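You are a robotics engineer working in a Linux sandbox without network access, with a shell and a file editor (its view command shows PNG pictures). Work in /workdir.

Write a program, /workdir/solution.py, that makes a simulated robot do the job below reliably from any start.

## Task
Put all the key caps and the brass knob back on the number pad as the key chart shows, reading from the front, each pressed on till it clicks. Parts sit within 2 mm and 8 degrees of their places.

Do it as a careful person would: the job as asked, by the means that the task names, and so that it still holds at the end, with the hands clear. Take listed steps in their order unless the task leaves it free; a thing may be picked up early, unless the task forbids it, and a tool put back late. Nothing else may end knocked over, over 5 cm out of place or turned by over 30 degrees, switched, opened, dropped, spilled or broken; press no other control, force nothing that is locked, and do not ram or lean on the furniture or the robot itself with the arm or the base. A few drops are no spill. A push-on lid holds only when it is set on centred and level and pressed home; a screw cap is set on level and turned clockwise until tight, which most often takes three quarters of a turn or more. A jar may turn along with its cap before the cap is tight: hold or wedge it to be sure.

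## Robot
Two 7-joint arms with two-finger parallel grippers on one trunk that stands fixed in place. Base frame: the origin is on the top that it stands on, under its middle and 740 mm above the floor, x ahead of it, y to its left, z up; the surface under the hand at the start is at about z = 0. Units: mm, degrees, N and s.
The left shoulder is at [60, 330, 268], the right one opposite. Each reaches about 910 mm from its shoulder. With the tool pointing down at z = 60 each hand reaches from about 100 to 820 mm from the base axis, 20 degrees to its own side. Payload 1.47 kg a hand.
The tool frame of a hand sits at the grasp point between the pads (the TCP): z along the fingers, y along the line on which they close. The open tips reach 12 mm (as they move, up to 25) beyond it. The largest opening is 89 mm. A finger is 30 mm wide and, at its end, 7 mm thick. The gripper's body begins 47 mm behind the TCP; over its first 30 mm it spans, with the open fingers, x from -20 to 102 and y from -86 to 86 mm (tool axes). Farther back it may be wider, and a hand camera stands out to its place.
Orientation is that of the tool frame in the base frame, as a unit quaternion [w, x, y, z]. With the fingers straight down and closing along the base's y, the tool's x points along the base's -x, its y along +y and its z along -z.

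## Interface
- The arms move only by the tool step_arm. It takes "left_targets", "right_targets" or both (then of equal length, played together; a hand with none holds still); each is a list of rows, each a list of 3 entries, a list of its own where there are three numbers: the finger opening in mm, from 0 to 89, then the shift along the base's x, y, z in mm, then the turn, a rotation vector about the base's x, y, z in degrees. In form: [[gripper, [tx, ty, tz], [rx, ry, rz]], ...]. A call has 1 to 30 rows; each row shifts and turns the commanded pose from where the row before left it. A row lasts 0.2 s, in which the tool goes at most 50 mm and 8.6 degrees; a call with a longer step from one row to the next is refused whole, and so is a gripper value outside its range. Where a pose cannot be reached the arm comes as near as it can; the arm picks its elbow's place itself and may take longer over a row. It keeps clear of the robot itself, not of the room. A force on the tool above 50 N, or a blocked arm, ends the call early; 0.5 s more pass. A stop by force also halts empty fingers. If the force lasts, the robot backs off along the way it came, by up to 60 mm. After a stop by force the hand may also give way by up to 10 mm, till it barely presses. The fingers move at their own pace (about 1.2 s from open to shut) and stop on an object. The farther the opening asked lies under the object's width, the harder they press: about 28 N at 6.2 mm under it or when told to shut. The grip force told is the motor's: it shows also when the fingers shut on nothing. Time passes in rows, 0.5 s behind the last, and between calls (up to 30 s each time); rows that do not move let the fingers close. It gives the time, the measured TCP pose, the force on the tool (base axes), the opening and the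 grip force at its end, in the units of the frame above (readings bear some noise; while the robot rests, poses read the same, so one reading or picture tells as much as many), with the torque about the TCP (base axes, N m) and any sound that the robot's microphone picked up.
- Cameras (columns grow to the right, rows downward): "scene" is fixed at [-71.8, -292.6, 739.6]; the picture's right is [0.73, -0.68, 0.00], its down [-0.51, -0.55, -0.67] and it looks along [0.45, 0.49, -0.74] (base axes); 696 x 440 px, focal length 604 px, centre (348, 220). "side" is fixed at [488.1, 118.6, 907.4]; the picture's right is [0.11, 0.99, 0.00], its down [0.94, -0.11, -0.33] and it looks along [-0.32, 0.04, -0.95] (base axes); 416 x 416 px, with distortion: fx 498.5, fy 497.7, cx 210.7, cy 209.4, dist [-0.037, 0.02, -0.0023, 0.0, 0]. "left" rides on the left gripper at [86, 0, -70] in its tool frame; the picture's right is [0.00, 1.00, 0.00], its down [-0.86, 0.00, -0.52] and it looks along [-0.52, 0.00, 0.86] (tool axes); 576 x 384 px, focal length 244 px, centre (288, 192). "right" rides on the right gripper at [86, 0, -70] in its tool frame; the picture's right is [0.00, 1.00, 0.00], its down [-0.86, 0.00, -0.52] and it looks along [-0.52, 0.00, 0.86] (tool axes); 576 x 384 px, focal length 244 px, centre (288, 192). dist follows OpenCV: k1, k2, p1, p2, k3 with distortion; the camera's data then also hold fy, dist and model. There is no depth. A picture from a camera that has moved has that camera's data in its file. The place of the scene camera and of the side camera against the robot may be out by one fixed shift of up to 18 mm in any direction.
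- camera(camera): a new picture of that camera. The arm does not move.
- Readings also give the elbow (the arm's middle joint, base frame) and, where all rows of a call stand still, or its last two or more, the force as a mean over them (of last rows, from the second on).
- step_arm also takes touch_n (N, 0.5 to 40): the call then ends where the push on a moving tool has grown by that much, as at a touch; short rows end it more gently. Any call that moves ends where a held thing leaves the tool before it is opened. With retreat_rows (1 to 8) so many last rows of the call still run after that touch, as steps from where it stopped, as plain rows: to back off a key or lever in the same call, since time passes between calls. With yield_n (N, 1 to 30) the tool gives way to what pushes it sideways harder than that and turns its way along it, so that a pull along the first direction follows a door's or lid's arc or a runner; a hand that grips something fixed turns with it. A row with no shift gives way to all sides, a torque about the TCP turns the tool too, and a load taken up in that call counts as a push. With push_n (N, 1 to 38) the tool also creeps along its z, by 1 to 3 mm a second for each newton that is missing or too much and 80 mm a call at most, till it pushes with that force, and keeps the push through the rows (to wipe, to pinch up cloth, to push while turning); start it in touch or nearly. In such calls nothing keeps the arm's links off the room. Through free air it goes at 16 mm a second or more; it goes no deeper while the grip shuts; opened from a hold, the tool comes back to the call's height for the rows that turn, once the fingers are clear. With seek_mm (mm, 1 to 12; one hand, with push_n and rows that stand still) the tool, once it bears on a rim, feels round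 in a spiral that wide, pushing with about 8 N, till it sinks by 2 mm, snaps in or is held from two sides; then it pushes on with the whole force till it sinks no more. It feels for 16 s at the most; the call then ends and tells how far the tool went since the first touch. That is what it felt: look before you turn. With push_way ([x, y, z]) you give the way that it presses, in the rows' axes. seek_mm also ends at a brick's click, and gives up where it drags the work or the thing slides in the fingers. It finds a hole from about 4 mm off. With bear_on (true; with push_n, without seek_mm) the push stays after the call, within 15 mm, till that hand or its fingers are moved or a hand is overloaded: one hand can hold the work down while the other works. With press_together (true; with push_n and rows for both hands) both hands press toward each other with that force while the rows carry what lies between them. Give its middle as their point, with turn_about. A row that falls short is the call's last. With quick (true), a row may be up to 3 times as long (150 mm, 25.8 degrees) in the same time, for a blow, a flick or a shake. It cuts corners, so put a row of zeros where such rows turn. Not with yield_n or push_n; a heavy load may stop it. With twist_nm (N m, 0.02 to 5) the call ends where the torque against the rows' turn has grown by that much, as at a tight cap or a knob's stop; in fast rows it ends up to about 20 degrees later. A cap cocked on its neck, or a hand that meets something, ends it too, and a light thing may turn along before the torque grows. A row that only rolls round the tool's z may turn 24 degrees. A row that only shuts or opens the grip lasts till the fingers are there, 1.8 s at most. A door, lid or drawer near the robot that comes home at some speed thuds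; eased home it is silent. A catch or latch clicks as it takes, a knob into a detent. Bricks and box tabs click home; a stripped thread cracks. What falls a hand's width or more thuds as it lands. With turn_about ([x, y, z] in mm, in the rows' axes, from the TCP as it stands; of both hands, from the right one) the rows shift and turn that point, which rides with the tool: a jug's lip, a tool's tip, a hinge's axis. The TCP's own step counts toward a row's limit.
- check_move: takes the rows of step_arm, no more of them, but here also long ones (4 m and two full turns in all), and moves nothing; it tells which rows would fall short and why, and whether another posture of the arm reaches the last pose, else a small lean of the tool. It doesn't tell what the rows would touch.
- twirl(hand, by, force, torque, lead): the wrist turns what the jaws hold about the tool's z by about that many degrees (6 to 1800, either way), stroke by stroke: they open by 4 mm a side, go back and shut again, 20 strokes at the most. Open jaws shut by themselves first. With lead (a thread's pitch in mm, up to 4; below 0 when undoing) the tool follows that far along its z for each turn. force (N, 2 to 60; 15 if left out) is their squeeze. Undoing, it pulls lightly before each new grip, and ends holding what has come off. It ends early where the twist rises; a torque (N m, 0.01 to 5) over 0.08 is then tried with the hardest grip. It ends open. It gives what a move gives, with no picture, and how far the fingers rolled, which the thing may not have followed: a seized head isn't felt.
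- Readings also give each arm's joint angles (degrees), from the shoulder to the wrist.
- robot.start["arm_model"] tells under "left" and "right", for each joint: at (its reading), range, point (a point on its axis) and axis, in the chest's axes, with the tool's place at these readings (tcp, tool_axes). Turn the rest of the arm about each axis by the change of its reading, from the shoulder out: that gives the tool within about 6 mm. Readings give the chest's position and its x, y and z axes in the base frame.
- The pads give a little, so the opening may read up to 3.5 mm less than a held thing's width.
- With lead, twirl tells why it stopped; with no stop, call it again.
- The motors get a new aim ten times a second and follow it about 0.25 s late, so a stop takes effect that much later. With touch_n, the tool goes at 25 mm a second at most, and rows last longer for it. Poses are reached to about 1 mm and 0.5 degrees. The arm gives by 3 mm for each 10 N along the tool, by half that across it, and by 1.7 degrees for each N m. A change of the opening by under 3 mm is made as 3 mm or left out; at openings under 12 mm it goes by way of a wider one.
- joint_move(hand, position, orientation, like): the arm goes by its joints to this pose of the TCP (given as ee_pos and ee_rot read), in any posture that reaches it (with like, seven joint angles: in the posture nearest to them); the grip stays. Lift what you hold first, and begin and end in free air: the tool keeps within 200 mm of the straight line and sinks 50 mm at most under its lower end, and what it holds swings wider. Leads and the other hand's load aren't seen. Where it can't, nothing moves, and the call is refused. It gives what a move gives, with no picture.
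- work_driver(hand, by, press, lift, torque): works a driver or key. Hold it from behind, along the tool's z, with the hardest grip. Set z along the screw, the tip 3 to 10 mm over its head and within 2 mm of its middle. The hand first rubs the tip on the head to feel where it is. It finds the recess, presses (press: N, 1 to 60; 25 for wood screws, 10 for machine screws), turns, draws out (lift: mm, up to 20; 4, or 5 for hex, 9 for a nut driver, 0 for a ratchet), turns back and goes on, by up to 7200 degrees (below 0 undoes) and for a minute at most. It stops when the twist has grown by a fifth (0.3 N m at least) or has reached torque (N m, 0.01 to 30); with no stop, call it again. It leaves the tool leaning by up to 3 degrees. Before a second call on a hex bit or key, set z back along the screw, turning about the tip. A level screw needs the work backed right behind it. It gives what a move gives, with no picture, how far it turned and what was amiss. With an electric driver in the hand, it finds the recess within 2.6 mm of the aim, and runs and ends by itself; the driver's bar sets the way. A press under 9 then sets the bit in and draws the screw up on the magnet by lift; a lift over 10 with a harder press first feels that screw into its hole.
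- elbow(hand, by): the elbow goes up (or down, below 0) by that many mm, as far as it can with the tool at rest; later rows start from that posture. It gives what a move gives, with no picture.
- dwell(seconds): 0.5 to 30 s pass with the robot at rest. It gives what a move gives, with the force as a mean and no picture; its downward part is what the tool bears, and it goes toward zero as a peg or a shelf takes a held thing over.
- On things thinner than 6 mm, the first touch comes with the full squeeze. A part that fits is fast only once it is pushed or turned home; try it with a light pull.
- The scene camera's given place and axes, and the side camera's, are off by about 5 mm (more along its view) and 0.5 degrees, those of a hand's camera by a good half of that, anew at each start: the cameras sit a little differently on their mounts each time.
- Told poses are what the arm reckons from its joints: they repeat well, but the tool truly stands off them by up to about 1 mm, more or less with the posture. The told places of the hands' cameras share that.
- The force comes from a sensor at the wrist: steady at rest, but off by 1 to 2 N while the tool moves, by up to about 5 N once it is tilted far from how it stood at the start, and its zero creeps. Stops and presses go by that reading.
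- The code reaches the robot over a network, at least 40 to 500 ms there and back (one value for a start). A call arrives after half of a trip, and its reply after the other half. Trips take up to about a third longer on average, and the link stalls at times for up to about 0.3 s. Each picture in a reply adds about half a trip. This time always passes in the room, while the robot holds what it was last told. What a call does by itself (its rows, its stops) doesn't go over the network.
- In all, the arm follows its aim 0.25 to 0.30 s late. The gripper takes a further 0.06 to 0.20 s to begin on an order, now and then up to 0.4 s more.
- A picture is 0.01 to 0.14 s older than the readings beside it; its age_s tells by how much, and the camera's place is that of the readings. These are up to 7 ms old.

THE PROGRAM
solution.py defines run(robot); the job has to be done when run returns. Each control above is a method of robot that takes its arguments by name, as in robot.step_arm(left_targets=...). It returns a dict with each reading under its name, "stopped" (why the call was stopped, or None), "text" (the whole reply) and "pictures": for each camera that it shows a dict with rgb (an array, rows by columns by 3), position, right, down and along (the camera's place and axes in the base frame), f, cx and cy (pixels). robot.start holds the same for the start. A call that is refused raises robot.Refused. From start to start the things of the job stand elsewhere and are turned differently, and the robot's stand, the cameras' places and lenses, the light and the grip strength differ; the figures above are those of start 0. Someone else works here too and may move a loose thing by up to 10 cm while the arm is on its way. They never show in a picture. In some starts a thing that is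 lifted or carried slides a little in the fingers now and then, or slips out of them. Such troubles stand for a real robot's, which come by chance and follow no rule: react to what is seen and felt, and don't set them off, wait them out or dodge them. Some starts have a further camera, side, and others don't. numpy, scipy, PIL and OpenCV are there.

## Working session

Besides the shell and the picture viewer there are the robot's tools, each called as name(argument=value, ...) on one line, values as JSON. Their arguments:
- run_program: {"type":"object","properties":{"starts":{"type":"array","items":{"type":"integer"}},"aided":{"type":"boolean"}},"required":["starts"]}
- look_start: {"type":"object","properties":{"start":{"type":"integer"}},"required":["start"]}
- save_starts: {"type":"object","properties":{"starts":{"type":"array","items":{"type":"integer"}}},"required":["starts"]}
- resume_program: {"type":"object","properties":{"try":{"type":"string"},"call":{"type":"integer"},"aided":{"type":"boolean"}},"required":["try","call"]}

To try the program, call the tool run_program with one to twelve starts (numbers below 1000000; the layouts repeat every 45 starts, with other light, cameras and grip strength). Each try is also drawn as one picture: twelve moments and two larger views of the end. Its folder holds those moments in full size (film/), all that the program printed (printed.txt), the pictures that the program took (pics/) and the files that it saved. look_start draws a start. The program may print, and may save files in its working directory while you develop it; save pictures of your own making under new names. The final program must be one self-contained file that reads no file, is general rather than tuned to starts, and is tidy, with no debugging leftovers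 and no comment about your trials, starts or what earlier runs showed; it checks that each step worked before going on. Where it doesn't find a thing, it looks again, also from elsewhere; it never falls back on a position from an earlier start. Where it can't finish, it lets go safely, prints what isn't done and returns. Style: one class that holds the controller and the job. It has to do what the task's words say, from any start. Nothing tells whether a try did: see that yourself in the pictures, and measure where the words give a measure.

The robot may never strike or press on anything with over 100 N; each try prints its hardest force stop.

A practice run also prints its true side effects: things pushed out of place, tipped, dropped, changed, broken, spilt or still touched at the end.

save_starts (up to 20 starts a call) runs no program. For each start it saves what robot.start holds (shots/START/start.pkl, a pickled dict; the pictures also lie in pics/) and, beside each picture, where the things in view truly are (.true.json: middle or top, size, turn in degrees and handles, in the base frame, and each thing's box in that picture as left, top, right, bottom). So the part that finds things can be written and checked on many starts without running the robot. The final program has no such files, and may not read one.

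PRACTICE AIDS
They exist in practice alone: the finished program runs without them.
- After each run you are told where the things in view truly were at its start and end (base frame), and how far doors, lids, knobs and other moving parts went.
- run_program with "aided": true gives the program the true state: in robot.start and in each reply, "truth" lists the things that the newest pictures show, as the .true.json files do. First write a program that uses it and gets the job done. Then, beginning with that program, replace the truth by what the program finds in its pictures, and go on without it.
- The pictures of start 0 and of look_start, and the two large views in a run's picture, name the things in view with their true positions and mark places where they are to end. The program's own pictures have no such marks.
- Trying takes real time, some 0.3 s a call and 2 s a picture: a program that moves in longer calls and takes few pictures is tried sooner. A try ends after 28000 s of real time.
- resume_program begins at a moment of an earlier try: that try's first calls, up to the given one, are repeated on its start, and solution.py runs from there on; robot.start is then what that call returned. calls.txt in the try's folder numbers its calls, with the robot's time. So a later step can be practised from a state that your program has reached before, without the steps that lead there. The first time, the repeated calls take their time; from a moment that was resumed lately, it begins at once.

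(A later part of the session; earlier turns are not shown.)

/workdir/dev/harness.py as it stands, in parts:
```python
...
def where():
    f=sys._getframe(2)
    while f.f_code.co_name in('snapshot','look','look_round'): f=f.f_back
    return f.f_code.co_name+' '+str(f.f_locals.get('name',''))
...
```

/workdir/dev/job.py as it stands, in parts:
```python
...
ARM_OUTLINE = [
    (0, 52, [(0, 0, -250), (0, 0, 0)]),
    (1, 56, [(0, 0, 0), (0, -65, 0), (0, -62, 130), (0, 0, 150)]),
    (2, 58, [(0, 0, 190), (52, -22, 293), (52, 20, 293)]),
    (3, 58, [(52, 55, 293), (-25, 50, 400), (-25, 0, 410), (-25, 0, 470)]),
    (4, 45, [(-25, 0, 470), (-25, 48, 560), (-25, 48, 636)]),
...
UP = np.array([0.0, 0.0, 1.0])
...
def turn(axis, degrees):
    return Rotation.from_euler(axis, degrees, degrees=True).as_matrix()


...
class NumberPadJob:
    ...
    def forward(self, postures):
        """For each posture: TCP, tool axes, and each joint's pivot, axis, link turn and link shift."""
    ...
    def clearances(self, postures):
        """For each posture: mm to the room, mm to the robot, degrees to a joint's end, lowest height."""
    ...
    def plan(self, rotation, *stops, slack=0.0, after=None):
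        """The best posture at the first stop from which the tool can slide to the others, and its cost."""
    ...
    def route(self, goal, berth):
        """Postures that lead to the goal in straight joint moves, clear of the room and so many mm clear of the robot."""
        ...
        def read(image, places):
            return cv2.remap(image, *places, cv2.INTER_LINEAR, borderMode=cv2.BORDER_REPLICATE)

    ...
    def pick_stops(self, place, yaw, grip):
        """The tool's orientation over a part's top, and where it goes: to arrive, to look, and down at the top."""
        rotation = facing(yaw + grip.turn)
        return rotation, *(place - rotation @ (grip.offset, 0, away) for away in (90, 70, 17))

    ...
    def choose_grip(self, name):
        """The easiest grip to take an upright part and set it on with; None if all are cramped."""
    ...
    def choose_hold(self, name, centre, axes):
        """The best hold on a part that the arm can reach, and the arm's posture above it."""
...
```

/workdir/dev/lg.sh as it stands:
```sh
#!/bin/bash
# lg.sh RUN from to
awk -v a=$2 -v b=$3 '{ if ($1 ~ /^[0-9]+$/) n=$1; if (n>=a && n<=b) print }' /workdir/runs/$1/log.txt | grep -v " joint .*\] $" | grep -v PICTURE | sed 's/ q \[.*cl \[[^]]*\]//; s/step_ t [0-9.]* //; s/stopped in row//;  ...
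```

```bash
cd /workdir && sed -n 1200,1463p dev/job.py; cat dev/build.py dev/driver.py dev/ed.py dev/t_wall.py
```

```text
            score, shift = self.fit_shaded(local, name, np.zeros(3), -grip.turn, reach)
        return score, held + DOWN @ shift

    def follow_held(self, view, name, grip, held):
        """Where the held part is now. If it shows well away from where it was, it has slid along the fingers."""
        sights = self.sight_held(view, name, grip, held, 1.5), self.sight_held(view, name, grip, held + (4, 0, 0), 3.5)
        score, seen = max(sights, key=lambda sight: sight[0] - 0.012 * np.linalg.norm(sight[1] - held))
        print("   held", round(score, 2), np.round(seen - held, 1)[:2])
        if score < LIKENESS[name] - 0.17 or abs(seen[1] - held[1]) > 2:
            raise Setback("it has shifted in the fingers")
        camera = (view["position"] - self.position) @ self.rotation
        slid = camera + (seen - camera) * (held[0] - camera[0]) / (seen[0] - camera[0])
        return slid if slid[2] - held[2] > 0.9 else seen

    def has_neighbour(self, name):
        """Whether a seated cap stands so near the part's seat that the fingers come to rest on it."""
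        gaps = (np.abs(self.seat_of(name) - self.seat_of(other)) - np.add(TOPS[name], TOPS[other])[::-1] / 2
                for other in self.seated)
        return any(gap.max() < 7 for gap in gaps)

    def lower_onto_stem(self, name, grip, held):
        """Lowers the held part till its stem is felt in the socket or, where the fingers cannot follow, till it is over it."""
        perch = self.on_pad(self.seat_of(name), (SHAFT_TOP if name == KNOB else STEM_TOP) + self.height_of(name))
        hemmed_in = name != KNOB and self.has_neighbour(name)
        force, enough = (6.0, 2.6) if name == KNOB else (2.2, 1.4)
        for shift in [(0, 0)] * 4 if hemmed_in else FEELERS:
            landing = perch + self.rotation @ (np.r_[shift, 0] - held)
            hover = max(landing[2], hemmed_in * (SEATED_TOP + tip_reach(self.state["left_opening"]))) + 2.5
            self.slide(np.r_[landing[:2], self.aim[2]])
            self.slide(np.r_[landing[:2], hover + 2.5], touch_n=4)
            self.feel_down(15, force)
            print("   sunk", np.round(self.position + self.rotation @ held - perch, 1), round(self.position[2], 1))
            if (self.position + self.rotation @ held - perch)[2] < -enough:
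                return
            held = self.follow_held(self.look(), name, grip, held)
            miss = self.position + self.rotation @ held - perch
            on_neighbours = hemmed_in and self.position[2] < hover - 0.9
            if miss[2] < -enough or on_neighbours and np.linalg.norm(miss[:2]) < 1.0:
                return
            self.slide(np.r_[self.aim[:2], self.position[2] + 6])
        raise Setback("it did not go onto its stem")

    def sight_on_seat(self, view, name, top):
        """By how many mm and degrees a part is off its place on the pad; infinitely far if it does not show there."""
        expected, square = self.on_pad(self.seat_of(name), top), self.pad[3] - 90
        if name == KNOB:
            score, place, skew = self.fit_knob(view, expected, 5)
        else:
            score, place = self.fit_shaded(view, name, expected, square, 5)
            skew = wrap(self.fit_cap(view, name, place, square, play=12)[2] - square)
            score = max(score, self.fit_shaded(view, name, place, square + skew, 1)[0])
        print("   sits", name, round(score, 2), np.round((place - expected) @ turn("z", self.pad[3]), 1)[:2], round(skew, 1))
        return np.linalg.norm(place - expected) if score > LIKENESS[name] - 0.12 else np.inf, skew

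    def skew_on_stem(self, name, yaw):
        """Looks at the part that was left on its stem. Gives by how many degrees it is turned from square."""
        self.rise(76)
        self.slide(np.r_[self.on_pad(self.seat_of(name), 0)[:2] + 25 * heading(yaw), 76], facing(yaw), opening=0, rest=2)
        offset, skew = self.sight_on_seat(self.look(), name, RESTING_TOP)
        if offset > 3 and not self.clicks:
            raise Setback("it did not stay on its stem")
        return skew

    def press_home(self, name, skew):
        """Turns the part square under the shut fingers and presses on it, ever harder, till it clicks."""
        touch = self.on_pad(self.seat_of(name), RESTING_TOP + tip_reach(0))
        self.slide(np.r_[touch[:2], self.aim[2]])
        self.slide(touch + 2.5 * UP, touch_n=5)
        if abs(skew) > 2.5 and not self.clicks:
            self.feel_down(8)
            self.slide(rotation=turn("z", -skew) @ self.aim_rot, rest=2)
        for depth in (10, 13, 16, 19) if name == KNOB else (5, 8, 11, 14, 17):
            at_limit = self.slide(touch - depth * UP, step=0.45, touch_n=max(1, 39 - max(0, self.state["left_wrist_force"][2])))
            print("   press", depth, round(touch[2] - self.position[2], 2), self.clicks, self.state["left_wrist_force"][2])
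            if self.clicks:
                return
            if at_limit:
                break
        raise Setback("it did not click")

    def set_on(self, name, grip, held):
        """Carries the gripped part to the pad, leaves it on its stem and presses it home."""
        score, seen = self.sight_held(self.look(), name, grip, held, 3)
        print("   held", round(score, 2), np.round(seen - held, 1)[:2])
        held = seen
        if score < LIKENESS[name] - 0.17:
            raise Setback("it does not show in the fingers as it should")
        rotation, above, outlook, low = self.pad_stops(name, grip.seat_yaw)
        self.travel(above, rotation, self.plan(rotation, above, outlook, low)[1])
        self.slide(outlook)
        self.check_hold(name, grip)
        view = self.look()
        self.measure_pad(view)
        self.clicks = 0
        self.lower_onto_stem(name, grip, self.follow_held(view, name, grip, held))
        self.slide(opening=self.state["left_opening"] + 6, rest=2)
        self.press_home(name, self.skew_on_stem(name, grip.seat_yaw))
        self.seated.add(name)

    def let_go(self):
        """Lowers the held part till it bears on something, and leaves it there."""
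        self.feel_down(self.aim[2] - 15)
        self.slide(opening=self.state["left_opening"] + 10, rest=2)
        self.rise()

    def put_down(self, name, lean=0):
        """Sets the held part down on a clear, easily reached spot of a mat, square to the pad."""
        spots = self.pad[:2] + np.mgrid[-96:97:8, -240:241:8].reshape(2, -1).T
        around = np.array([away * heading(yaw) for away in (8, 16, 23, 30, 37) for yaw in range(0, 360, 20)])
        heights = self.relief(spots[:, None] + around, name)
        clutter = np.where(heights > MAT_TOP, 1, 0.3 * (heights < MAT_TOP)) @ (30 / np.linalg.norm(around, axis=1)) ** 3
        ranks = np.argsort(clutter + np.linalg.norm(spots - self.pad[:2] + (0, 20), axis=1) / 40)
        tried = []
        for spot in spots[ranks[clutter[ranks] < 25]]:
            if any(np.linalg.norm(spot - other) < 20 for other in tried):
                continue
            tried.append(spot)
            ways = []
            for yaw in self.pad[3] + np.arange(0, 360, 90):
                rotation = facing(yaw, lean)
                low = np.r_[spot, MAT_TOP + 8] - rotation[:, 2] * tip_reach(self.opening)
                cost, posture = self.plan(rotation, np.r_[low[:2], TRAVEL_Z], low)
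                hemmed_in = self.lowest_tips(name, spot, facing(yaw), self.state["left_opening"] + 12) > MAT_TOP + 3
                ways.append((cost + 3 * hemmed_in, posture, rotation, low))
            cost, posture, rotation, low = min(ways, key=lambda way: way[0])
            if cost < 3:
                self.travel(np.r_[low[:2], TRAVEL_Z], rotation, posture)
                if not self.slide(low + 14 * UP, touch_n=4):
                    self.let_go()
                    self.fallen[name] = np.r_[spot, MAT_TOP + 12] + self.solid(name).corners
                    return
        raise Setback("there is no clear spot to set it down")

    def comes_free(self):
        """Pulls lightly on what the fingers hold. Lets it go if it is fast."""
        self.slide(rest=2)
        height, unladen = self.aim[2], self.state["left_wrist_force"][2]
        for _ in range(2):
            self.slide(self.aim + 2.5 * UP, step=1.5, rest=3)
            print("   pull", round(unladen - self.state["left_wrist_force"][2], 1))
            if unladen - self.state["left_wrist_force"][2] > 1.4 and self.state["left_wrist_force"][2] < -1.0:
                self.slide(np.r_[self.aim[:2], height], step=1.0)
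                self.slide(opening=self.state["left_opening"] + 6, rest=2)
                return False
        return True

    def relay(self, name, hold, posture):
        """Takes a part however it lies and sets it down on a mat, as nearly upright as the hand can lean."""
        self.travel(np.r_[hold.position[:2], TRAVEL_Z], facing(hold.yaw, hold.lean), posture)
        self.slide(opening=hold.opening)
        self.approach(hold.position + 18 * UP)
        if self.slide(hold.position, step=0.8, touch_n=2.5):
            print("   touched", (self.position - hold.position).round(1))
            if self.position[2] > hold.position[2] + 3:
                raise Setback("the fingers did not get down beside it")
            self.slide(self.aim + 1.5 * UP)
        self.loose.pop(name, None)
        self.fallen.pop(name, None)
        self.slide(opening=hold.width - 7, rest=2)
        if not self.holds_something():
            raise Setback("the fingers shut on nothing")
        if self.comes_free():
            self.put_down(name, hold.last_lean)
        elif np.linalg.norm((self.last_seen[name] - self.on_pad(self.seat_of(name), 0))[:2]) < 3:
            self.seated.add(name)
        else:
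            raise Setback("what the fingers took is not loose")

    def refit(self, name, may_move_it):
        """One attempt at a part. Tells whether another is worth making now."""
        grip = name in self.loose and self.choose_grip(name)
        if not grip:
            pose = (may_move_it or name not in self.loose) and self.seek(name)
            grip = pose and name in self.loose and self.choose_grip(name)
            way = pose and not grip and self.choose_hold(name, *pose)
            if not (grip or way):
                return False
        try:
            if grip:
                self.set_on(name, grip, self.grasp(name, grip))
            else:
                self.relay(name, *way)
        except Setback as setback:
            print(f"{name}: {setback}")
            self.failures[(name, grip.turn) if grip else (name, round(way[0].yaw % 360 / 45), way[0].lean)] += 1
            if self.holds_something():
                self.put_down(name)
        finally:
            self.last_seen[name] = self.position + self.rotation[:, 2] * tip_reach(0)
            if self.holds_something():
                self.let_go()
        return True

    # ---------------------------------------------------------------- the job

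    def get_ready(self):
        """Finds the mats, the pad and the parts."""
        self.find_mats()
        self.find_pad()
        self.calibrate()
        self.survey()

    def refit_all(self):
        """Goes over the parts several times. Those that are hard to get at wait till the others are out of the way."""
        for lap in range(4):
            for name in ORDER:
                for _ in range(7):
                    try:
                        if name in self.seated or not self.refit(name, may_move_it=lap > 0):
                            break
                    except Setback as setback:
                        print(f"{name}: {setback}")

    def inspect(self):
        """Looks the pad over from several sides. Gives the parts that clicked but do not show square on their seats."""
        doubtful = set(self.seated)
        for yaw in self.pad[3] + np.array([0, 180, 90, 270]):
            if doubtful and self.face(self.on_pad((10, 0), 0)[:2], [yaw], beyond=45):
                view = self.look()
                self.measure_pad(view)
                sights = {name: self.sight_on_seat(view, name, SEATED_TOP) for name in doubtful}
                doubtful = {name for name, (offset, skew) in sights.items() if offset > 2 or abs(skew) > 8}
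        return doubtful

    def withdraw(self):
        """Leaves the hand empty and well above the desk."""
        if self.holds_something():
            self.let_go()
        high = np.r_[self.aim[:2], max(self.aim[2], 190)]
        self.try_travel(high, self.aim_rot, self.plan(self.aim_rot, high)[1])

    def insist(self, step):
        """Runs a step, again after a setback, and gives its result."""
        for _ in range(2):
            try:
                return step()
            except Setback as setback:
                print(f"Once more, since {setback}")
        return step()

    def run(self):
        doubtful = set()
        try:
            self.park_right_arm()
            self.insist(self.get_ready)
            self.refit_all()
            doubtful = self.insist(self.inspect)
        except Setback as setback:
            print(f"Stopped, since {setback}")
        try:
            self.insist(self.withdraw)
        except Setback as setback:
            print(f"The hand could not withdraw, since {setback}")
        missing = [name for name in ORDER if name not in self.seated]
        if missing:
            print("Not put back:", ", ".join(missing))
        if doubtful:
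            print("Clicked, but not seen in place:", ", ".join(sorted(doubtful)))
        if not missing and not doubtful:
            print("All the key caps and the knob are on the pad, and each has clicked.")


def run(robot):
    NumberPadJob(robot).run()
import re
s=open('/workdir/dev/job.py').read()
s=''.join(l for l in s.splitlines(True) if not re.match(r'\s*print\(" ',l))
compile(s,'solution','exec'); open('/workdir/solution.py','w').write(s)
import sys,pickle
sys.path.insert(0,'/workdir/dev')
from job import *
from harness import Spy,quiet
def run(robot):
    spy=Spy(robot); j=spy.job=NumberPadJob(spy); quiet(spy); pickle.dump(robot.start,open('start.pkl','wb'))
    try: j.run()
    finally: spy.save()
class Ed:
    def __init__(e): e.s=open('/workdir/dev/job.py').read()
    def swap(e,a,b,new):
        i=e.s.index(a); k=e.s.index(b,i+1) if b else len(e.s); e.s=e.s[:i]+new+e.s[k:]
    def rep(e,a,b):
        assert e.s.count(a)==1,(e.s.count(a),a); e.s=e.s.replace(a,b)
    def save(e): compile(e.s,'job','exec'); open('/workdir/dev/job.py','w').write(e.s)
from falls import *
import job,re; job.print=lambda *a:0
for d in sorted(glob.glob('/workdir/runs/'+sys.argv[1]+'*')):
    try: st=pickle.load(open(d+'/states.pkl','rb')); s0=pickle.load(open(d+'/start.pkl','rb'))
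    except OSError: continue
    class R: start=s0
    j=NumberPadJob(R); j.__dict__.update(pickle.loads(st[max(st)]))
    rows=[(int(m[0]),[float(x)+.5*np.sign(float(x)) for x in m[1].split()]) for m in re.findall(r'(\d+) (?:joint|step_) .* q \[(.*?)\]',open(d+'/log.txt').read())][2:]
    q=np.array([r[1] for r in rows]); _,_,_,_,rots,sh=j.forward(q); L=j.ball_link
    B=np.einsum("nbij,bj->nbi", rots[:, L], j.ball_centre) + sh[:, L]; n,o=j.walls[1]; c=o-B@n-j.ball_radius; out=[]
    for l in range(2,7):
        cc=np.where(L==l,c,999); a,b=np.unravel_index(cc.argmin(),cc.shape)
        if cc[a,b]<16: out.append(f"L{l}:{cc[a,b]:.0f}@{rows[a][0]} x{B[a,b,0]:.0f} z{B[a,b,2]:.0f} b{(j.ball_centre[b]-j.pivots[0]).round().astype(int).tolist()} n{(n@rots[a,l]).round(1).tolist()}")
    print(d[14:],'wall %.0f pad %.1f d %.0f'%(np.degrees(np.arctan2(-n[0],n[1])),j.pad[3],o+10-n@j.pad[:3]),' | '.join(out).replace(', ',','))
```

```bash
cd /workdir && ls runs | tail -15; bash dev/lg.sh 031_start72 184 192; cd dev; python t_wall.py 031_ | cut -c1-420
```

```text
030_start38
030_start4
030_start44
031_start50
031_start63
031_start64
031_start68
031_start69
031_start70
031_start72
031_start80
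031_start81
031_start86
031_start87
031_start88
184 [306.6, 236.9, 76.1] F [-0.3, -0.3, 0.9] op 0.0 20.5 
185 [306.1, 237.0, 64.8] F [-0.2, 0.1, 0.5] op 0.0 20.9 
186 [306.7, 236.6, 61.3] F [-0.5, -0.5, 10.0] op 0.0 22.1 ['heard: snap']
   press 5 1.2 1 10.0
   four grip (0, 0) 2.44
187 [305.5, 237.4, 106.2] F [0.0, -0.1, 0.3] op 0.0 20.8 
189 joint t 270.8 [250.8, 425.3, 105.5] F [-0.1, 0.0, 0.6] op 0.0 20.5 ['the left forearm leant on something, up to 59 N', 'hardest press of base, trunk or arm so far: 59
four: stopped : the arm was blocked (forearm on something outside); the commanded pose is now the measured one
190 joint t 272.9 [256.8, 430.0, 104.6] F [-0.4, 0.1, 0.9] op 0.0 21.0 ['hardest press of base, trunk or arm so far: 59 N', 'stops so far: 1']
191 joint t 274.4 [257.1, 429.6, 105.1] F [-0.2, -0.2, 0.8] op 0.0 20.6 ['hardest press of base, trunk or arm so far: 59 N', 'stops so far: 1']
031_start50 wall 4 pad 3.9 d 328 
031_start63 wall -2 pad -2.8 d 327 L5:14@652 x259 z349 b[-25,-28,636] n[0.6,-0.8,-0.0]
031_start64 wall -4 pad -4.3 d 328 L3:4@678 x86 z526 b[52,55,293] n[-0.1,0.9,-0.4] | L6:9@477 x334 z201 b[-61,5,788] n[1.0,0.2,0.0]
031_start68 wall -4 pad -4.2 d 328 L6:14@581 x301 z284 b[-189,0,806] n[-0.9,0.5,0.0]
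031_start69 wall -1 pad -0.5 d 329 L3:5@93 x65 z528 b[52,55,293] n[-0.0,0.9,-0.4]
031_start70 wall 2 pad 2.2 d 328 
031_start72 wall 5 pad 4.4 d 328 L3:1@260 x177 z479 b[52,55,293] n[0.3,0.6,-0.8] | L6:13@698 x272 z159 b[-101,-52,830] n[-0.1,-1.0,0.1]
031_start80 wall -2 pad -2.0 d 329 
031_start81 wall 6 pad 5.9 d 329 L3:8@273 x163 z478 b[52,55,293] n[0.2,0.6,-0.8]
031_start86 wall -2 pad -1.4 d 327 L3:9@531 x167 z488 b[52,55,293] n[0.1,0.7,-0.7]
031_start87 wall 3 pad 2.6 d 329 L3:14@271 x62 z514 b[52,55,293] n[-0.2,0.9,-0.4] | L6:13@59 x271 z183 b[-189,0,806] n[-0.9,0.5,0.0]
031_start88 wall -5 pad -5.6 d 326 L3:12@313 x105 z511 b[52,55,293] n[-0.1,0.9,-0.5] | L6:13@66 x361 z98 b[-101,-52,830] n[-0.5,-0.9,0.0]
```

```bash
cd /workdir && grep -nE "^(187|188|189|190|191) " runs/031_start72/log.txt | cut -c1-700; grep -nE "^ *(187|188|189|190|191)\b" runs/031_start72/calls.txt | cut -c1-500; cat dev/harness.py; ls runs/031_start72
```

```text
224:187 step_ t 265.8 [305.5, 237.4, 106.2] F [0.0, -0.1, 0.3] op 0.0 20.8 q [-62  19  95 140 152 -45  58]  cl [83 54 22 80] 
225:188 joint t 267.9 [292.3, 354.6, 104.8] F [-0.2, -0.3, 0.3] op 0.0 20.6 q [-99  24 107 146 148 -46  -5] 3 cl [14 52 27 79] 
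226:189 joint t 270.8 [250.8, 425.3, 105.5] F [-0.1, 0.0, 0.6] op 0.0 20.5 q [-128   25  116  150  148  -46  -55] 19 cl [11 29 26 80] ['the left forearm leant on something, up to 59 N', 'hardest press of base, trunk or arm so far: 59 N', 'stops so far: 1', 'stopped (left hand): the arm was blocked (forearm on something outside)']
228:190 joint t 272.9 [256.8, 430.0, 104.6] F [-0.4, 0.1, 0.9] op 0.0 21.0 q [-144   14  151  158  138  -41   -1] 14 cl [83 31 22 77] ['hardest press of base, trunk or arm so far: 59 N', 'stops so far: 1']
229:191 joint t 274.4 [257.1, 429.6, 105.1] F [-0.2, -0.2, 0.8] op 0.0 20.6 q [-133   18  117  148  155  -43   34] 5 cl [30 19 19 79] ['hardest press of base, trunk or arm so far: 59 N', 'stops so far: 1']
187:187 265.8 s step_arm
188:188 267.9 s joint_move
189:189 270.8 s joint_move
190:190 272.9 s joint_move
191:191 274.4 s joint_move
"""dev only: logs calls and keeps pictures"""
import numpy as np,pickle,time
np.set_printoptions(suppress=True,precision=2,linewidth=200)
KEEP='fallen aim aim_rot opening mount walls mats pad tint loose seated last_seen ahead failures'.split()
class Spy:
    def __init__(s,robot,verbose=False):
        s.r=robot; s.start=robot.start; s.Refused=robot.Refused; s.shots=[]; s.last=robot.start; s.job=None; s.log=open('log.txt','w'); s.tag=''; s.n=0; s.minroom=99; s.states={}
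    def __getattr__(s,name):
        f=getattr(s.r,name)
        def call(**kw):
            if s.job: s.states[s.n]=pickle.dumps({k:v for k,v in s.job.__dict__.items() if k in KEEP})
            try: r=f(**kw)
            except s.Refused as e: print(s.n,'REFUSED',e,file=s.log); raise
            s.n+=1
            if s.n>2000 or s.last['t']>3000 or len(s.shots)>330: raise RuntimeError('watchdog')
            if name=='camera':
                j=s.job
                s.shots.append(dict(pic=r['pictures'][kw['camera']],truth=r.get('truth'),state={k:v for k,v in s.last.items() if k not in('pictures','truth','arm_model')},tag=s.tag or where(),seated=set(j.seated),mount=j.mount.copy(),pad=None if j.pad is None else j.pad.copy(),n=s.n))
                print(s.n,'PICTURE',len(s.shots)-1,s.shots[-1]['tag'],file=s.log); return r
            if 'left_ee_pos' in r:
                s.last=r; q=np.array(r['left_joint angles'])
                extra=[x.replace('the force on the tool changed by as much as was asked','touch').split('; the commanded')[0][:160] for x in r['text'].split('\n') if not x.startswith(('left_','right_','chest','t:','left joints','right joints'))]
                cl=np.array(s.job.clearances(q[None])).ravel().astype(int) if s.job and len(s.job.walls)>1 else [99]
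                s.minroom=min(s.minroom,cl[0])
                dq=int(np.abs(q-kw['like']).max()) if 'like' in kw else ''
                print(s.n,name[:5],'t',r['t'],r['left_ee_pos'],'F',r['left_wrist_force'],'op',r['left_opening'],r['left_grasp_force'],'q',q.astype(int),dq,'cl',cl,extra or '',file=s.log); s.log.flush()
                if 'leant' in r['text'] or 'blocked' in r['text']: print('!!',s.n,extra)
            return r
        return call
    def save(s):
        pickle.dump(s.shots,open('shots.pkl','wb')); pickle.dump(s.states,open('states.pkl','wb')); print('min room',s.minroom,'calls',s.n,'t',s.last['t'])

import sys
def where():
    f=sys._getframe(2)
    while f.f_code.co_name in('snapshot','look','look_round'): f=f.f_back
    return f.f_code.co_name+' '+str(f.f_locals.get('name',''))
def resume(robot,run,call):
    import job
    class F: start=pickle.load(open(f"/workdir/shots/{int(run.split('start')[1])%45}/start.pkl",'rb'))
    try: F.start=pickle.load(open(f'/workdir/runs/{run}/start.pkl','rb'))
    except OSError: pass
    j=job.NumberPadJob(F); j.__dict__.update(pickle.loads(pickle.load(open(f'/workdir/runs/{run}/states.pkl','rb'))[call]))
    spy=Spy(robot); spy.n=call; spy.job=j; j.robot=spy; j.state=robot.start; pickle.dump(F.start,open('start.pkl','wb')); return spy,j
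def quiet(spy):
    """job's indented prints go to the log only"""
    import job,builtins
    def p(*a,**k):
        builtins.print(*a,**k,file=spy.log)
        if a and not str(a[0]).startswith(' '): builtins.print(f'[{spy.n}]',*a,**k)
    job.print=p
calls.txt
film
film.png
log.txt
pics
printed.txt
shots.pkl
solution.py
start.pkl
states.pkl
```

```bash
cd /workdir/dev && cat > /tmp/w.py <<'E'
import sys; sys.path.insert(0,'/workdir/dev')
from falls import *
import job,re; job.print=lambda *a:0
def load(d):
    st=pickle.load(open(d+'/states.pkl','rb')); s0=pickle.load(open(d+'/start.pkl','rb'))
    class R: start=s0
    j=NumberPadJob(R); j.__dict__.update(pickle.loads(st[max(st)])); return j
j=load('/workdir/runs/031_start72')
a=np.array([-99.5,24.5,107.5,146.5,148.5,-46.5,-5]); b=np.array([-128.5,25.5,116.5,150.5,148.5,-46.5,-55])
q=np.linspace(a,b,7); _,_,_,_,rots,sh=j.forward(q); L=j.ball_link
B=np.einsum("nbij,bj->nbi", rots[:, L], j.ball_centre) + sh[:, L]; n,o=j.walls[1]; c=o-B@n-j.ball_radius
for k in np.nonzero((L>=2)&(L<=4))[0]:
    print(L[k],(j.ball_centre[k]-j.pivots[0]).round(),c[:,k].round(),B[-1,k].round())
print((n@rots[:,3]).round(2))
# contact-free passes of link 3 by direction
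rec=[]
for d in sorted(glob.glob('/workdir/runs/0[23]*')):
    try: jj=load(d)
    except Exception: continue
    rows=[(int(m[0]),[float(x)+.5*np.sign(float(x)) for x in m[1].split()]) for m in re.findall(r'(\d+) (?:joint|step_) .* q \[(.*?)\]',open(d+'/log.txt').read())][2:]
    if not rows or len(jj.walls)<2: continue
    q=np.array([r[1] for r in rows]); 
    q=np.vstack([np.linspace(x,y,5) for x,y in zip(q,q[1:])]); ids=np.repeat([r[0] for r in rows[1:]],5)
    _,_,_,_,rots,sh=jj.forward(q); L=jj.ball_link
    B=np.einsum("nbij,bj->nbi", rots[:, L], jj.ball_centre) + sh[:, L]; n,o=jj.walls[1]; c=(o-B@n-jj.ball_radius)[:,L==3]; B=B[:,L==3]
    nn=n@rots[:,3]
    m=(nn[:,0]<-0.25)
    if m.any():
        k=np.where(m,c.min(1),999).argmin()
        if c[k].min()<30: rec.append((c[k].min().round(),d[14:],ids[k],nn[k].round(2).tolist(),B[k,c[k].argmin()].round().tolist()))
for r in sorted(rec): print(r)
E
python /tmp/w.py
```

```text
2 [ -0.  -0. 190.] [ 95.  96.  97.  98. 100. 103. 106.] [  9. 394. 439.]
2 [ 17.  -7. 224.] [91. 90. 91. 91. 93. 95. 97.] [ 17. 403. 476.]
2 [ 35. -15. 259.] [87. 86. 85. 85. 86. 87. 89.] [ 26. 412. 514.]
2 [ 52. -22. 293.] [83. 80. 79. 78. 78. 79. 81.] [ 34. 421. 551.]
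2 [ 52.  -1. 293.] [64. 61. 60. 59. 59. 60. 62.] [ 31. 440. 543.]
2 [ 52.  20. 293.] [45. 43. 41. 40. 40. 40. 42.] [ 28. 459. 535.]
3 [-25.  -0. 410.] [111. 101.  92.  84.  76.  69.  63.] [167. 450. 509.]
3 [-25.  -0. 440.] [125. 114. 104.  94.  86.  78.  71.] [188. 445. 489.]
3 [-25.  -0. 470.] [139. 127. 116. 105.  95.  86.  78.] [209. 440. 468.]
3 [-25.  25. 405.] [87. 77. 68. 59. 52. 45. 39.] [160. 474. 503.]
3 [-25.  50. 400.] [62. 52. 43. 35. 27. 21. 15.] [153. 498. 497.]
3 [ -6.  51. 373.] [50. 42. 34. 28. 22. 18. 14.] [120. 496. 504.]
3 [ 14.  53. 347.] [38. 31. 26. 21. 17. 14. 12.] [ 88. 495. 509.]
3 [ 33.  54. 320.] [26. 21. 17. 14. 12. 11. 11.] [ 56. 493. 515.]
3 [ 52.  55. 293.] [14. 11.  9.  7.  7.  8. 10.] [ 23. 492. 522.]
4 [-25.  -0. 470.] [152. 140. 128. 118. 108.  99.  90.] [209. 440. 468.]
4 [-25.  16. 500.] [178. 165. 154. 143. 132. 122. 113.] [227. 419. 447.]
4 [-25.  32. 530.] [204. 191. 179. 167. 156. 145. 135.] [244. 398. 427.]
4 [-25.  48. 560.] [230. 217. 204. 192. 180. 168. 157.] [261. 378. 406.]
4 [-25.  48. 598.] [248. 233. 219. 205. 192. 179. 166.] [288. 371. 380.]
4 [-25.  48. 636.] [265. 249. 234. 218. 204. 189. 175.] [315. 364. 354.]
[[-0.06  0.89 -0.45]
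 [-0.11  0.9  -0.42]
 [-0.15  0.91 -0.39]
 [-0.19  0.92 -0.35]
 [-0.23  0.92 -0.31]
 [-0.28  0.92 -0.27]
 [-0.31  0.92 -0.23]]
(np.float64(7.0), '031_start72', np.int64(189), [-0.26, 0.92, -0.29], [42.0, 496.0, 521.0])
(np.float64(9.0), '031_start64', np.int64(311), [-0.33, 0.94, -0.13], [200.0, 473.0, 496.0])
(np.float64(11.0), '031_start87', np.int64(38), [-0.25, 0.89, -0.37], [83.0, 511.0, 510.0])
(np.float64(12.0), '031_start88', np.int64(314), [-0.3, 0.9, -0.32], [57.0, 510.0, 512.0])
(np.float64(13.0), '026_start51', np.int64(204), [-0.36, 0.92, -0.16], [204.0, 493.0, 475.0])
(np.float64(15.0), '031_start81', np.int64(275), [-0.28, 0.91, -0.3], [38.0, 502.0, 517.0])
(np.float64(20.0), '031_start86', np.int64(263), [-0.36, 0.9, -0.23], [35.0, 503.0, 516.0])
(np.float64(21.0), '028_start2', np.int64(256), [-0.8, 0.6, -0.03], [110.0, 633.0, 412.0])
(np.float64(21.0), '031_start80', np.int64(674), [-0.33, 0.95, -0.0], [82.0, 444.0, 508.0])
(np.float64(22.0), '028_start57', np.int64(506), [-0.48, 0.88, -0.03], [92.0, 488.0, 493.0])
(np.float64(24.0), '026_start46', np.int64(104), [-0.56, 0.82, -0.15], [240.0, 579.0, 430.0])
```

View /workdir/runs/031_start72/film.png

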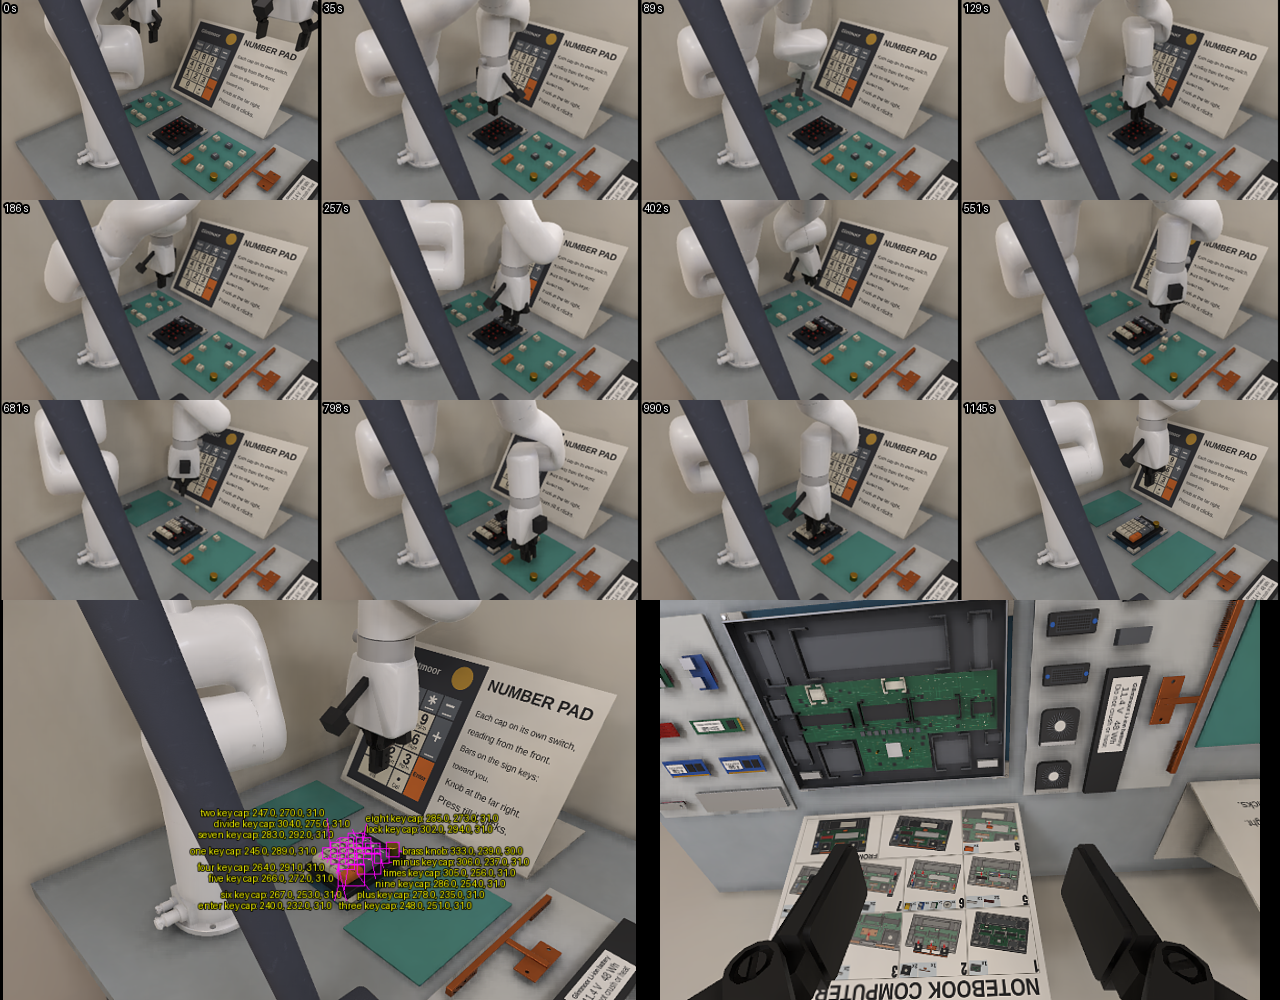

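```bash
cd /workdir/dev && cat > /tmp/w2.py <<'E'
import sys; sys.path.insert(0,'/workdir/dev')
from falls import *
import job,re
d='/workdir/runs/031_start72'
st=pickle.load(open(d+'/states.pkl','rb')); s0=pickle.load(open(d+'/start.pkl','rb'))
class R: start=s0
j=NumberPadJob(R); j.__dict__.update(pickle.loads(st[185]))
j.state=dict(s0); j.state['left_joint angles']=[-62.5,19.5,95.5,140.5,152.5,-45.5,58.5]
_,pl,yaw=j.loose['four']; g=j.choose_grip('four'); rot,*stops=j.pick_stops(pl,yaw,g); c,p=j.plan(rot,*stops); print(c,p,stops,np.array(j.clearances(p[None])).ravel())
print(pickle.loads(st[189])['aim'])
r=j.route(p,22); print(r)
w=np.linspace(j.joints,p,13); print(np.c_[w,np.array(j.clearances(w)).T,j.forward(w)[0]].round())
E
python /tmp/w2.py; grep -h "forearm\|leant" /workdir/runs/*/log.txt | cut -c1-260 | head
```

```text
   four grip (0, 0) 2.39
2.2259725232480756 [-139.59   24.35  120.47  151.74  150.    -45.3   -75.55] [array([233.26, 445.71, 106.  ]), array([233.26, 445.71,  86.  ]), array([233.26, 445.71,  33.  ])] [11.66 25.91 25.   80.47]
[250.8 425.3 105.5]
[array([-139.59,   24.35,  120.47,  151.74,  150.  ,  -45.3 ,  -75.55])]
[[ -62.   20.   96.  140.  152.  -46.   58.   83.   52.   22.   81.  302.  237.  106.]
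 [ -69.   20.   98.  141.  152.  -45.   47.   70.   41.   23.   80.  304.  257.  106.]
 [ -75.   20.  100.  142.  152.  -45.   36.   59.   35.   23.   80.  305.  277.  106.]
 [ -82.   21.  102.  143.  152.  -45.   25.   48.   33.   23.   80.  303.  297.  105.]
 [ -88.   21.  104.  144.  152.  -45.   14.   39.   36.   23.   80.  301.  316.  105.]
 [ -95.   22.  106.  145.  151.  -45.    3.   31.   43.   24.   80.  297.  335.  105.]
 [-101.   22.  108.  146.  151.  -45.   -9.   25.   52.   24.   80.  291.  353.  105.]
 [-107.   22.  110.  147.  151.  -45.  -20.   20.   46.   24.   80.  285.  371.  105.]
 [-114.   23.  112.  148.  151.  -45.  -31.   17.   41.   24.   80.  277.  388.  106.]
 [-120.   23.  114.  149.  151.  -45.  -42.   16.   36.   24.   80.  267.  404.  106.]
 [-127.   24.  116.  150.  150.  -45.  -53.   16.   32.   25.   80.  257.  419.  106.]
 [-133.   24.  118.  151.  150.  -45.  -64.   17.   29.   25.   80.  246.  433.  106.]
 [-140.   24.  120.  152.  150.  -45.  -76.   12.   26.   25.   80.  233.  446.  106.]]
189 joint t 270.8 [250.8, 425.3, 105.5] F [-0.1, 0.0, 0.6] op 0.0 20.5 q [-128   25  116  150  148  -46  -55] 19 cl [11 29 26 80] ['the left forearm leant on something, up to 59 N', 'hardest press of base, trunk or arm so far: 59 N', 'stops so far: 1', 'stoppe
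four: stopped (left hand): the arm was blocked (forearm on something outside); the commanded pose is now the measured one
```

```bash
cd /workdir/dev && ls; cat falls.py | head -30; ls ../shots | wc -l; ls -d ../runs/*/states.pkl | sed 's/.*start\([0-9]*\)\/.*/\1/' | awk '{print $1%45}' | sort -nu | tr '\n' ' '
```

```text
__pycache__
a.png
b.png
ba.py
body.py
body2.py
brief.py
build.py
desk.py
driver.py
drv_drop.py
drv_rec.py
ed.py
edgefit.py
ends.py
est.py
exp_miss.py
falls.py
geo.py
hand.py
harness.py
job.py
job_v1.py
job_v2.py
job_v3.py
job_v4.py
job_v5.py
kin.py
legends.pkl
lg.sh
lib.py
lint.py
m0.png
m1.png
mont.py
pack.py
pics2shots.py
plan.py
plan2.py
room.py
seeks.py
show.py
stems.py
t_all.py
t_all2.py
t_col.py
t_det.py
t_enter.py
t_fall.py
t_hand.py
t_knob.py
t_list.py
t_neg.py
t_reach.py
t_recall.py
t_room.py
t_seat.py
t_shaft.py
t_sk.py
t_slide.py
t_srch.py
t_wall.py
tmpl.py
tmpl2.py
truth.py
import sys; sys.path.insert(0,'/workdir/dev')
from job import *
import pickle,glob,os,time
np.set_printoptions(suppress=True,precision=2,linewidth=200)
def tname(n): return 'brass knob' if n=='knob' else n+' key cap'
def cases(prefix='029'):
    out=[]
    for d in sorted(glob.glob(f'/workdir/runs/{prefix}*')):
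        S=pickle.load(open(d+'/shots.pkl','rb')); st=pickle.load(open(d+'/states.pkl','rb'))
        class R: start=pickle.load(open(d+'/start.pkl','rb'))
        names=list(dict.fromkeys(s['tag'].split()[1] for s in S if s['tag'].startswith('fallen')))
        for i,n in enumerate(names):
            ss=[s for s in S if s['tag']=='fallen '+n]; j=NumberPadJob(R); j.__dict__.update(pickle.loads(st[ss[0]['n']-1]))
            T={t['name']:t for t in ss[-1]['truth']}
            out.append(dict(run=os.path.basename(d),name=n,j=j,pics=[s['pic'] for s in ss],t=T[tname(n)],T=T,before=names[:i],shots=S))
    return out
if __name__=='__main__':
    C=cases(); rows=[]; a,b=int(sys.argv[1]),int(sys.argv[2]); print(len(C),[len(c['pics']) for c in C])
    for k,c in list(enumerate(C))[a:b]:
        j=c['j']; t=[]
        for p in c['pics']:
            v=j.view_of(p,j.mount); u=project(v,np.array(c['t']['centre'])); t.append(cv2.resize(cv2.getRectSubPix(p['rgb'],(70,70),tuple(u)),None,fx=2,fy=2,interpolation=cv2.INTER_CUBIC))
        while len(t)<4: t.append(t[0]*0)
        r=np.hstack(t); cv2.putText(r,f"{k} {c['name']} {c['t']['tilt']}",(3,12),0,0.45,(255,255,0)); rows.append(r)
    while len(rows)%3: rows.append(rows[0]*0)
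    cv2.imwrite('/tmp/a.png',np.vstack([np.hstack(rows[i:i+3]) for i in range(0,len(rows),3)])[...,::-1])
48
0 1 2 3 4 5 6 7 8 9 10 12 13 14 15 16 17 18 19 20 21 23 24 25 26 27 30 31 35 36 38 41 42 43 44 
```

```bash
cd /workdir/dev && cat t_reach.py; cat > t_reach2.py <<'E'
from falls import *
import job; job.print=lambda *a:0
from multiprocessing import Pool
OUT={'old':[(52,55,293),(-25,50,400)],'new':[(52,77,293),(-25,64,400)]}
ds={}
for d in sorted(glob.glob('/workdir/runs/*/states.pkl')):
    d=os.path.dirname(d)
    if os.path.exists(d+'/start.pkl'): ds[int(d.split('start')[1])%45]=d
def f(k):
    d=ds[k]; st=pickle.load(open(d+'/states.pkl','rb')); s0=pickle.load(open(d+'/start.pkl','rb'))
    class R: start=s0
    S=[pickle.loads(st[i]) for i in sorted(st)[:110]]; s=max(S,key=lambda s:len(s['loose']))
    res={}
    for key,o in OUT.items():
        job.ARM_OUTLINE[3]=(3,58,o+[(-25,0,410),(-25,0,470)])
        j=NumberPadJob(R); j.__dict__.update(s); n,off=j.walls[1]
        for name,(_,pl,yaw) in j.loose.items():
            if off-n@pl>230: continue
            got=[]; job.print=lambda *a:got.append(a[-1]); g=j.choose_grip(name)
            if g is None:
                h=j.choose_hold(name,pl-6*UP,turn('z',yaw)); got=['H%.1f'%got[-1]]
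            res.setdefault(name,[]).append(got[-1])
    return k,round(off+10-n@j.pivots[0]),{a:[x if isinstance(x,str) else float(x) for x in b] for a,b in res.items() if isinstance(b[1],str) or b[1]>1.5}
if __name__=='__main__':
    for r in Pool(2).imap(f,sorted(ds)): print(*r,flush=True)
E
time OMP_NUM_THREADS=1 python t_reach2.py
```

```text
from t_det import *
import job
for i in range(45):
    j=NumberPadJob(Fake(i)); j.walls.append((np.array([0,-1.,0]),250)); j.read_room(j.view_of(j.state['pictures']['left'],j.mount)); T=truth(i); o=[]
    for n,t in T.items():
        p=np.r_[t['centre'][:2],16]
        if np.linalg.norm(p[:2]-j.pivots[0,:2])>170 and min(off-p@nn for nn,off in j.walls)>75: continue
        best={}
        for lean in(0,-10,10,-20,20,30,40,-30):
            best[lean]=min(j.plan(*j.pick_stops(p,t['yaw'],Grip(u,-7*np.sign(lean),lean,0)),slack=9*(n[:4] in('plus','ente') and u%180==0))[0] for u in range(0,360,90))
            if best[lean]<2: break
        else: o.append(f"{n.split()[0]} {p[:2].astype(int)} { {k:round(float(v),1) for k,v in best.items() if v<99} }"); continue
        if lean in(40,-30): o.append(f"{n.split()[0]} {p[:2].astype(int)} { {k:round(float(v),1) for k,v in best.items() if v<99} }")
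    if o: print(i,*o,flush=True)
0 143 {'plus': ['H1.3', 'H1.3']}
1 329 {}
2 385 {'nine': ['H1.8', 'H1.8'], 'lock': [2.05, 2.05]}
3 160 {'plus': [3.31, 3.31], 'lock': ['H1.3', 'H1.3']}
4 249 {}
5 165 {'four': ['H1.9', 'H1.9'], 'lock': ['H1.3', 'H1.3']}
6 243 {'plus': [3.39, 'H1.9'], 'nine': [3.11, 3.12], 'six': [1.66, 2.73], 'lock': [2.28, 2.28]}
7 184 {'lock': ['H1.2', 'H1.2'], 'four': [2.12, 2.12], 'plus': ['H1.4', 'H1.4'], 'zero': [1.71, 1.71]}
8 365 {'nine': [3.49, 3.49]}
9 478 {}
10 184 {'plus': ['H1.8', 'H1.8'], 'lock': [1.71, 1.71], 'four': [2.49, 2.49]}
12 246 {'four': [1.62, 1.62], 'zero': ['H1.8', 'H1.8'], 'lock': [2.37, 2.7], 'plus': [2.01, 3.61]}
13 177 {'plus': ['H2.5', 'H2.6'], 'four': ['H1.6', 'H1.6'], 'six': ['H1.2', 'H1.2'], 'lock': ['H1.7', 'H1.7']}
14 431 {}
15 198 {'plus': ['H1.2', 'H1.2']}
16 393 {'nine': [2.07, 2.07]}
17 160 {'lock': [1.73, 1.73], 'nine': [1.53, 1.53], 'plus': ['H2.4', 'H2.4'], 'four': ['H1.3', 'H1.3'], 'zero': [1.68, 1.68]}
18 143 {'four': [1.57, 1.57], 'lock': ['H1.3', 'H1.3']}
19 230 {'four': [2.25, 2.25], 'lock': [3.34, 3.34], 'six': [2.27, 3.24], 'nine': [2.99, 2.99]}
20 161 {'plus': ['H1.4', 'H1.4'], 'four': [2.14, 2.14], 'lock': [2.09, 2.09]}
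21 187 {'plus': [1.61, 1.61], 'four': [1.9, 1.9]}
23 166 {'zero': [1.93, 1.93], 'plus': ['H2.9', 'H2.9'], 'four': ['H1.3', 'H1.3']}
24 227 {'plus': [1.89, 1.95]}
25 491 {}
26 131 {'plus': ['H1.4', 'H1.4']}
27 242 {'four': [2.85, 3.05], 'plus': [3.11, 3.11]}multiprocessing.pool.RemoteTraceback: 
"""
Traceback (most recent call last):
  File "/workdir/dev/t_reach2.py", line 16, in f
    j=NumberPadJob(R); j.__dict__.update(s); n,off=j.walls[1]
                                                   ~~~~~~~^^^
IndexError: list index out of range
"""

The above exception was the direct cause of the following exception:

Traceback (most recent call last):
  File "/workdir/dev/t_reach2.py", line 25, in <module>
    for r in Pool(2).imap(f,sorted(ds)): print(*r,flush=True)
             ~~~~~~~~~~~~^^^^^^^^^^^^^^
IndexError: list index out of range

real	1m37.895s
user	3m9.001s
sys	0m3.197s
```

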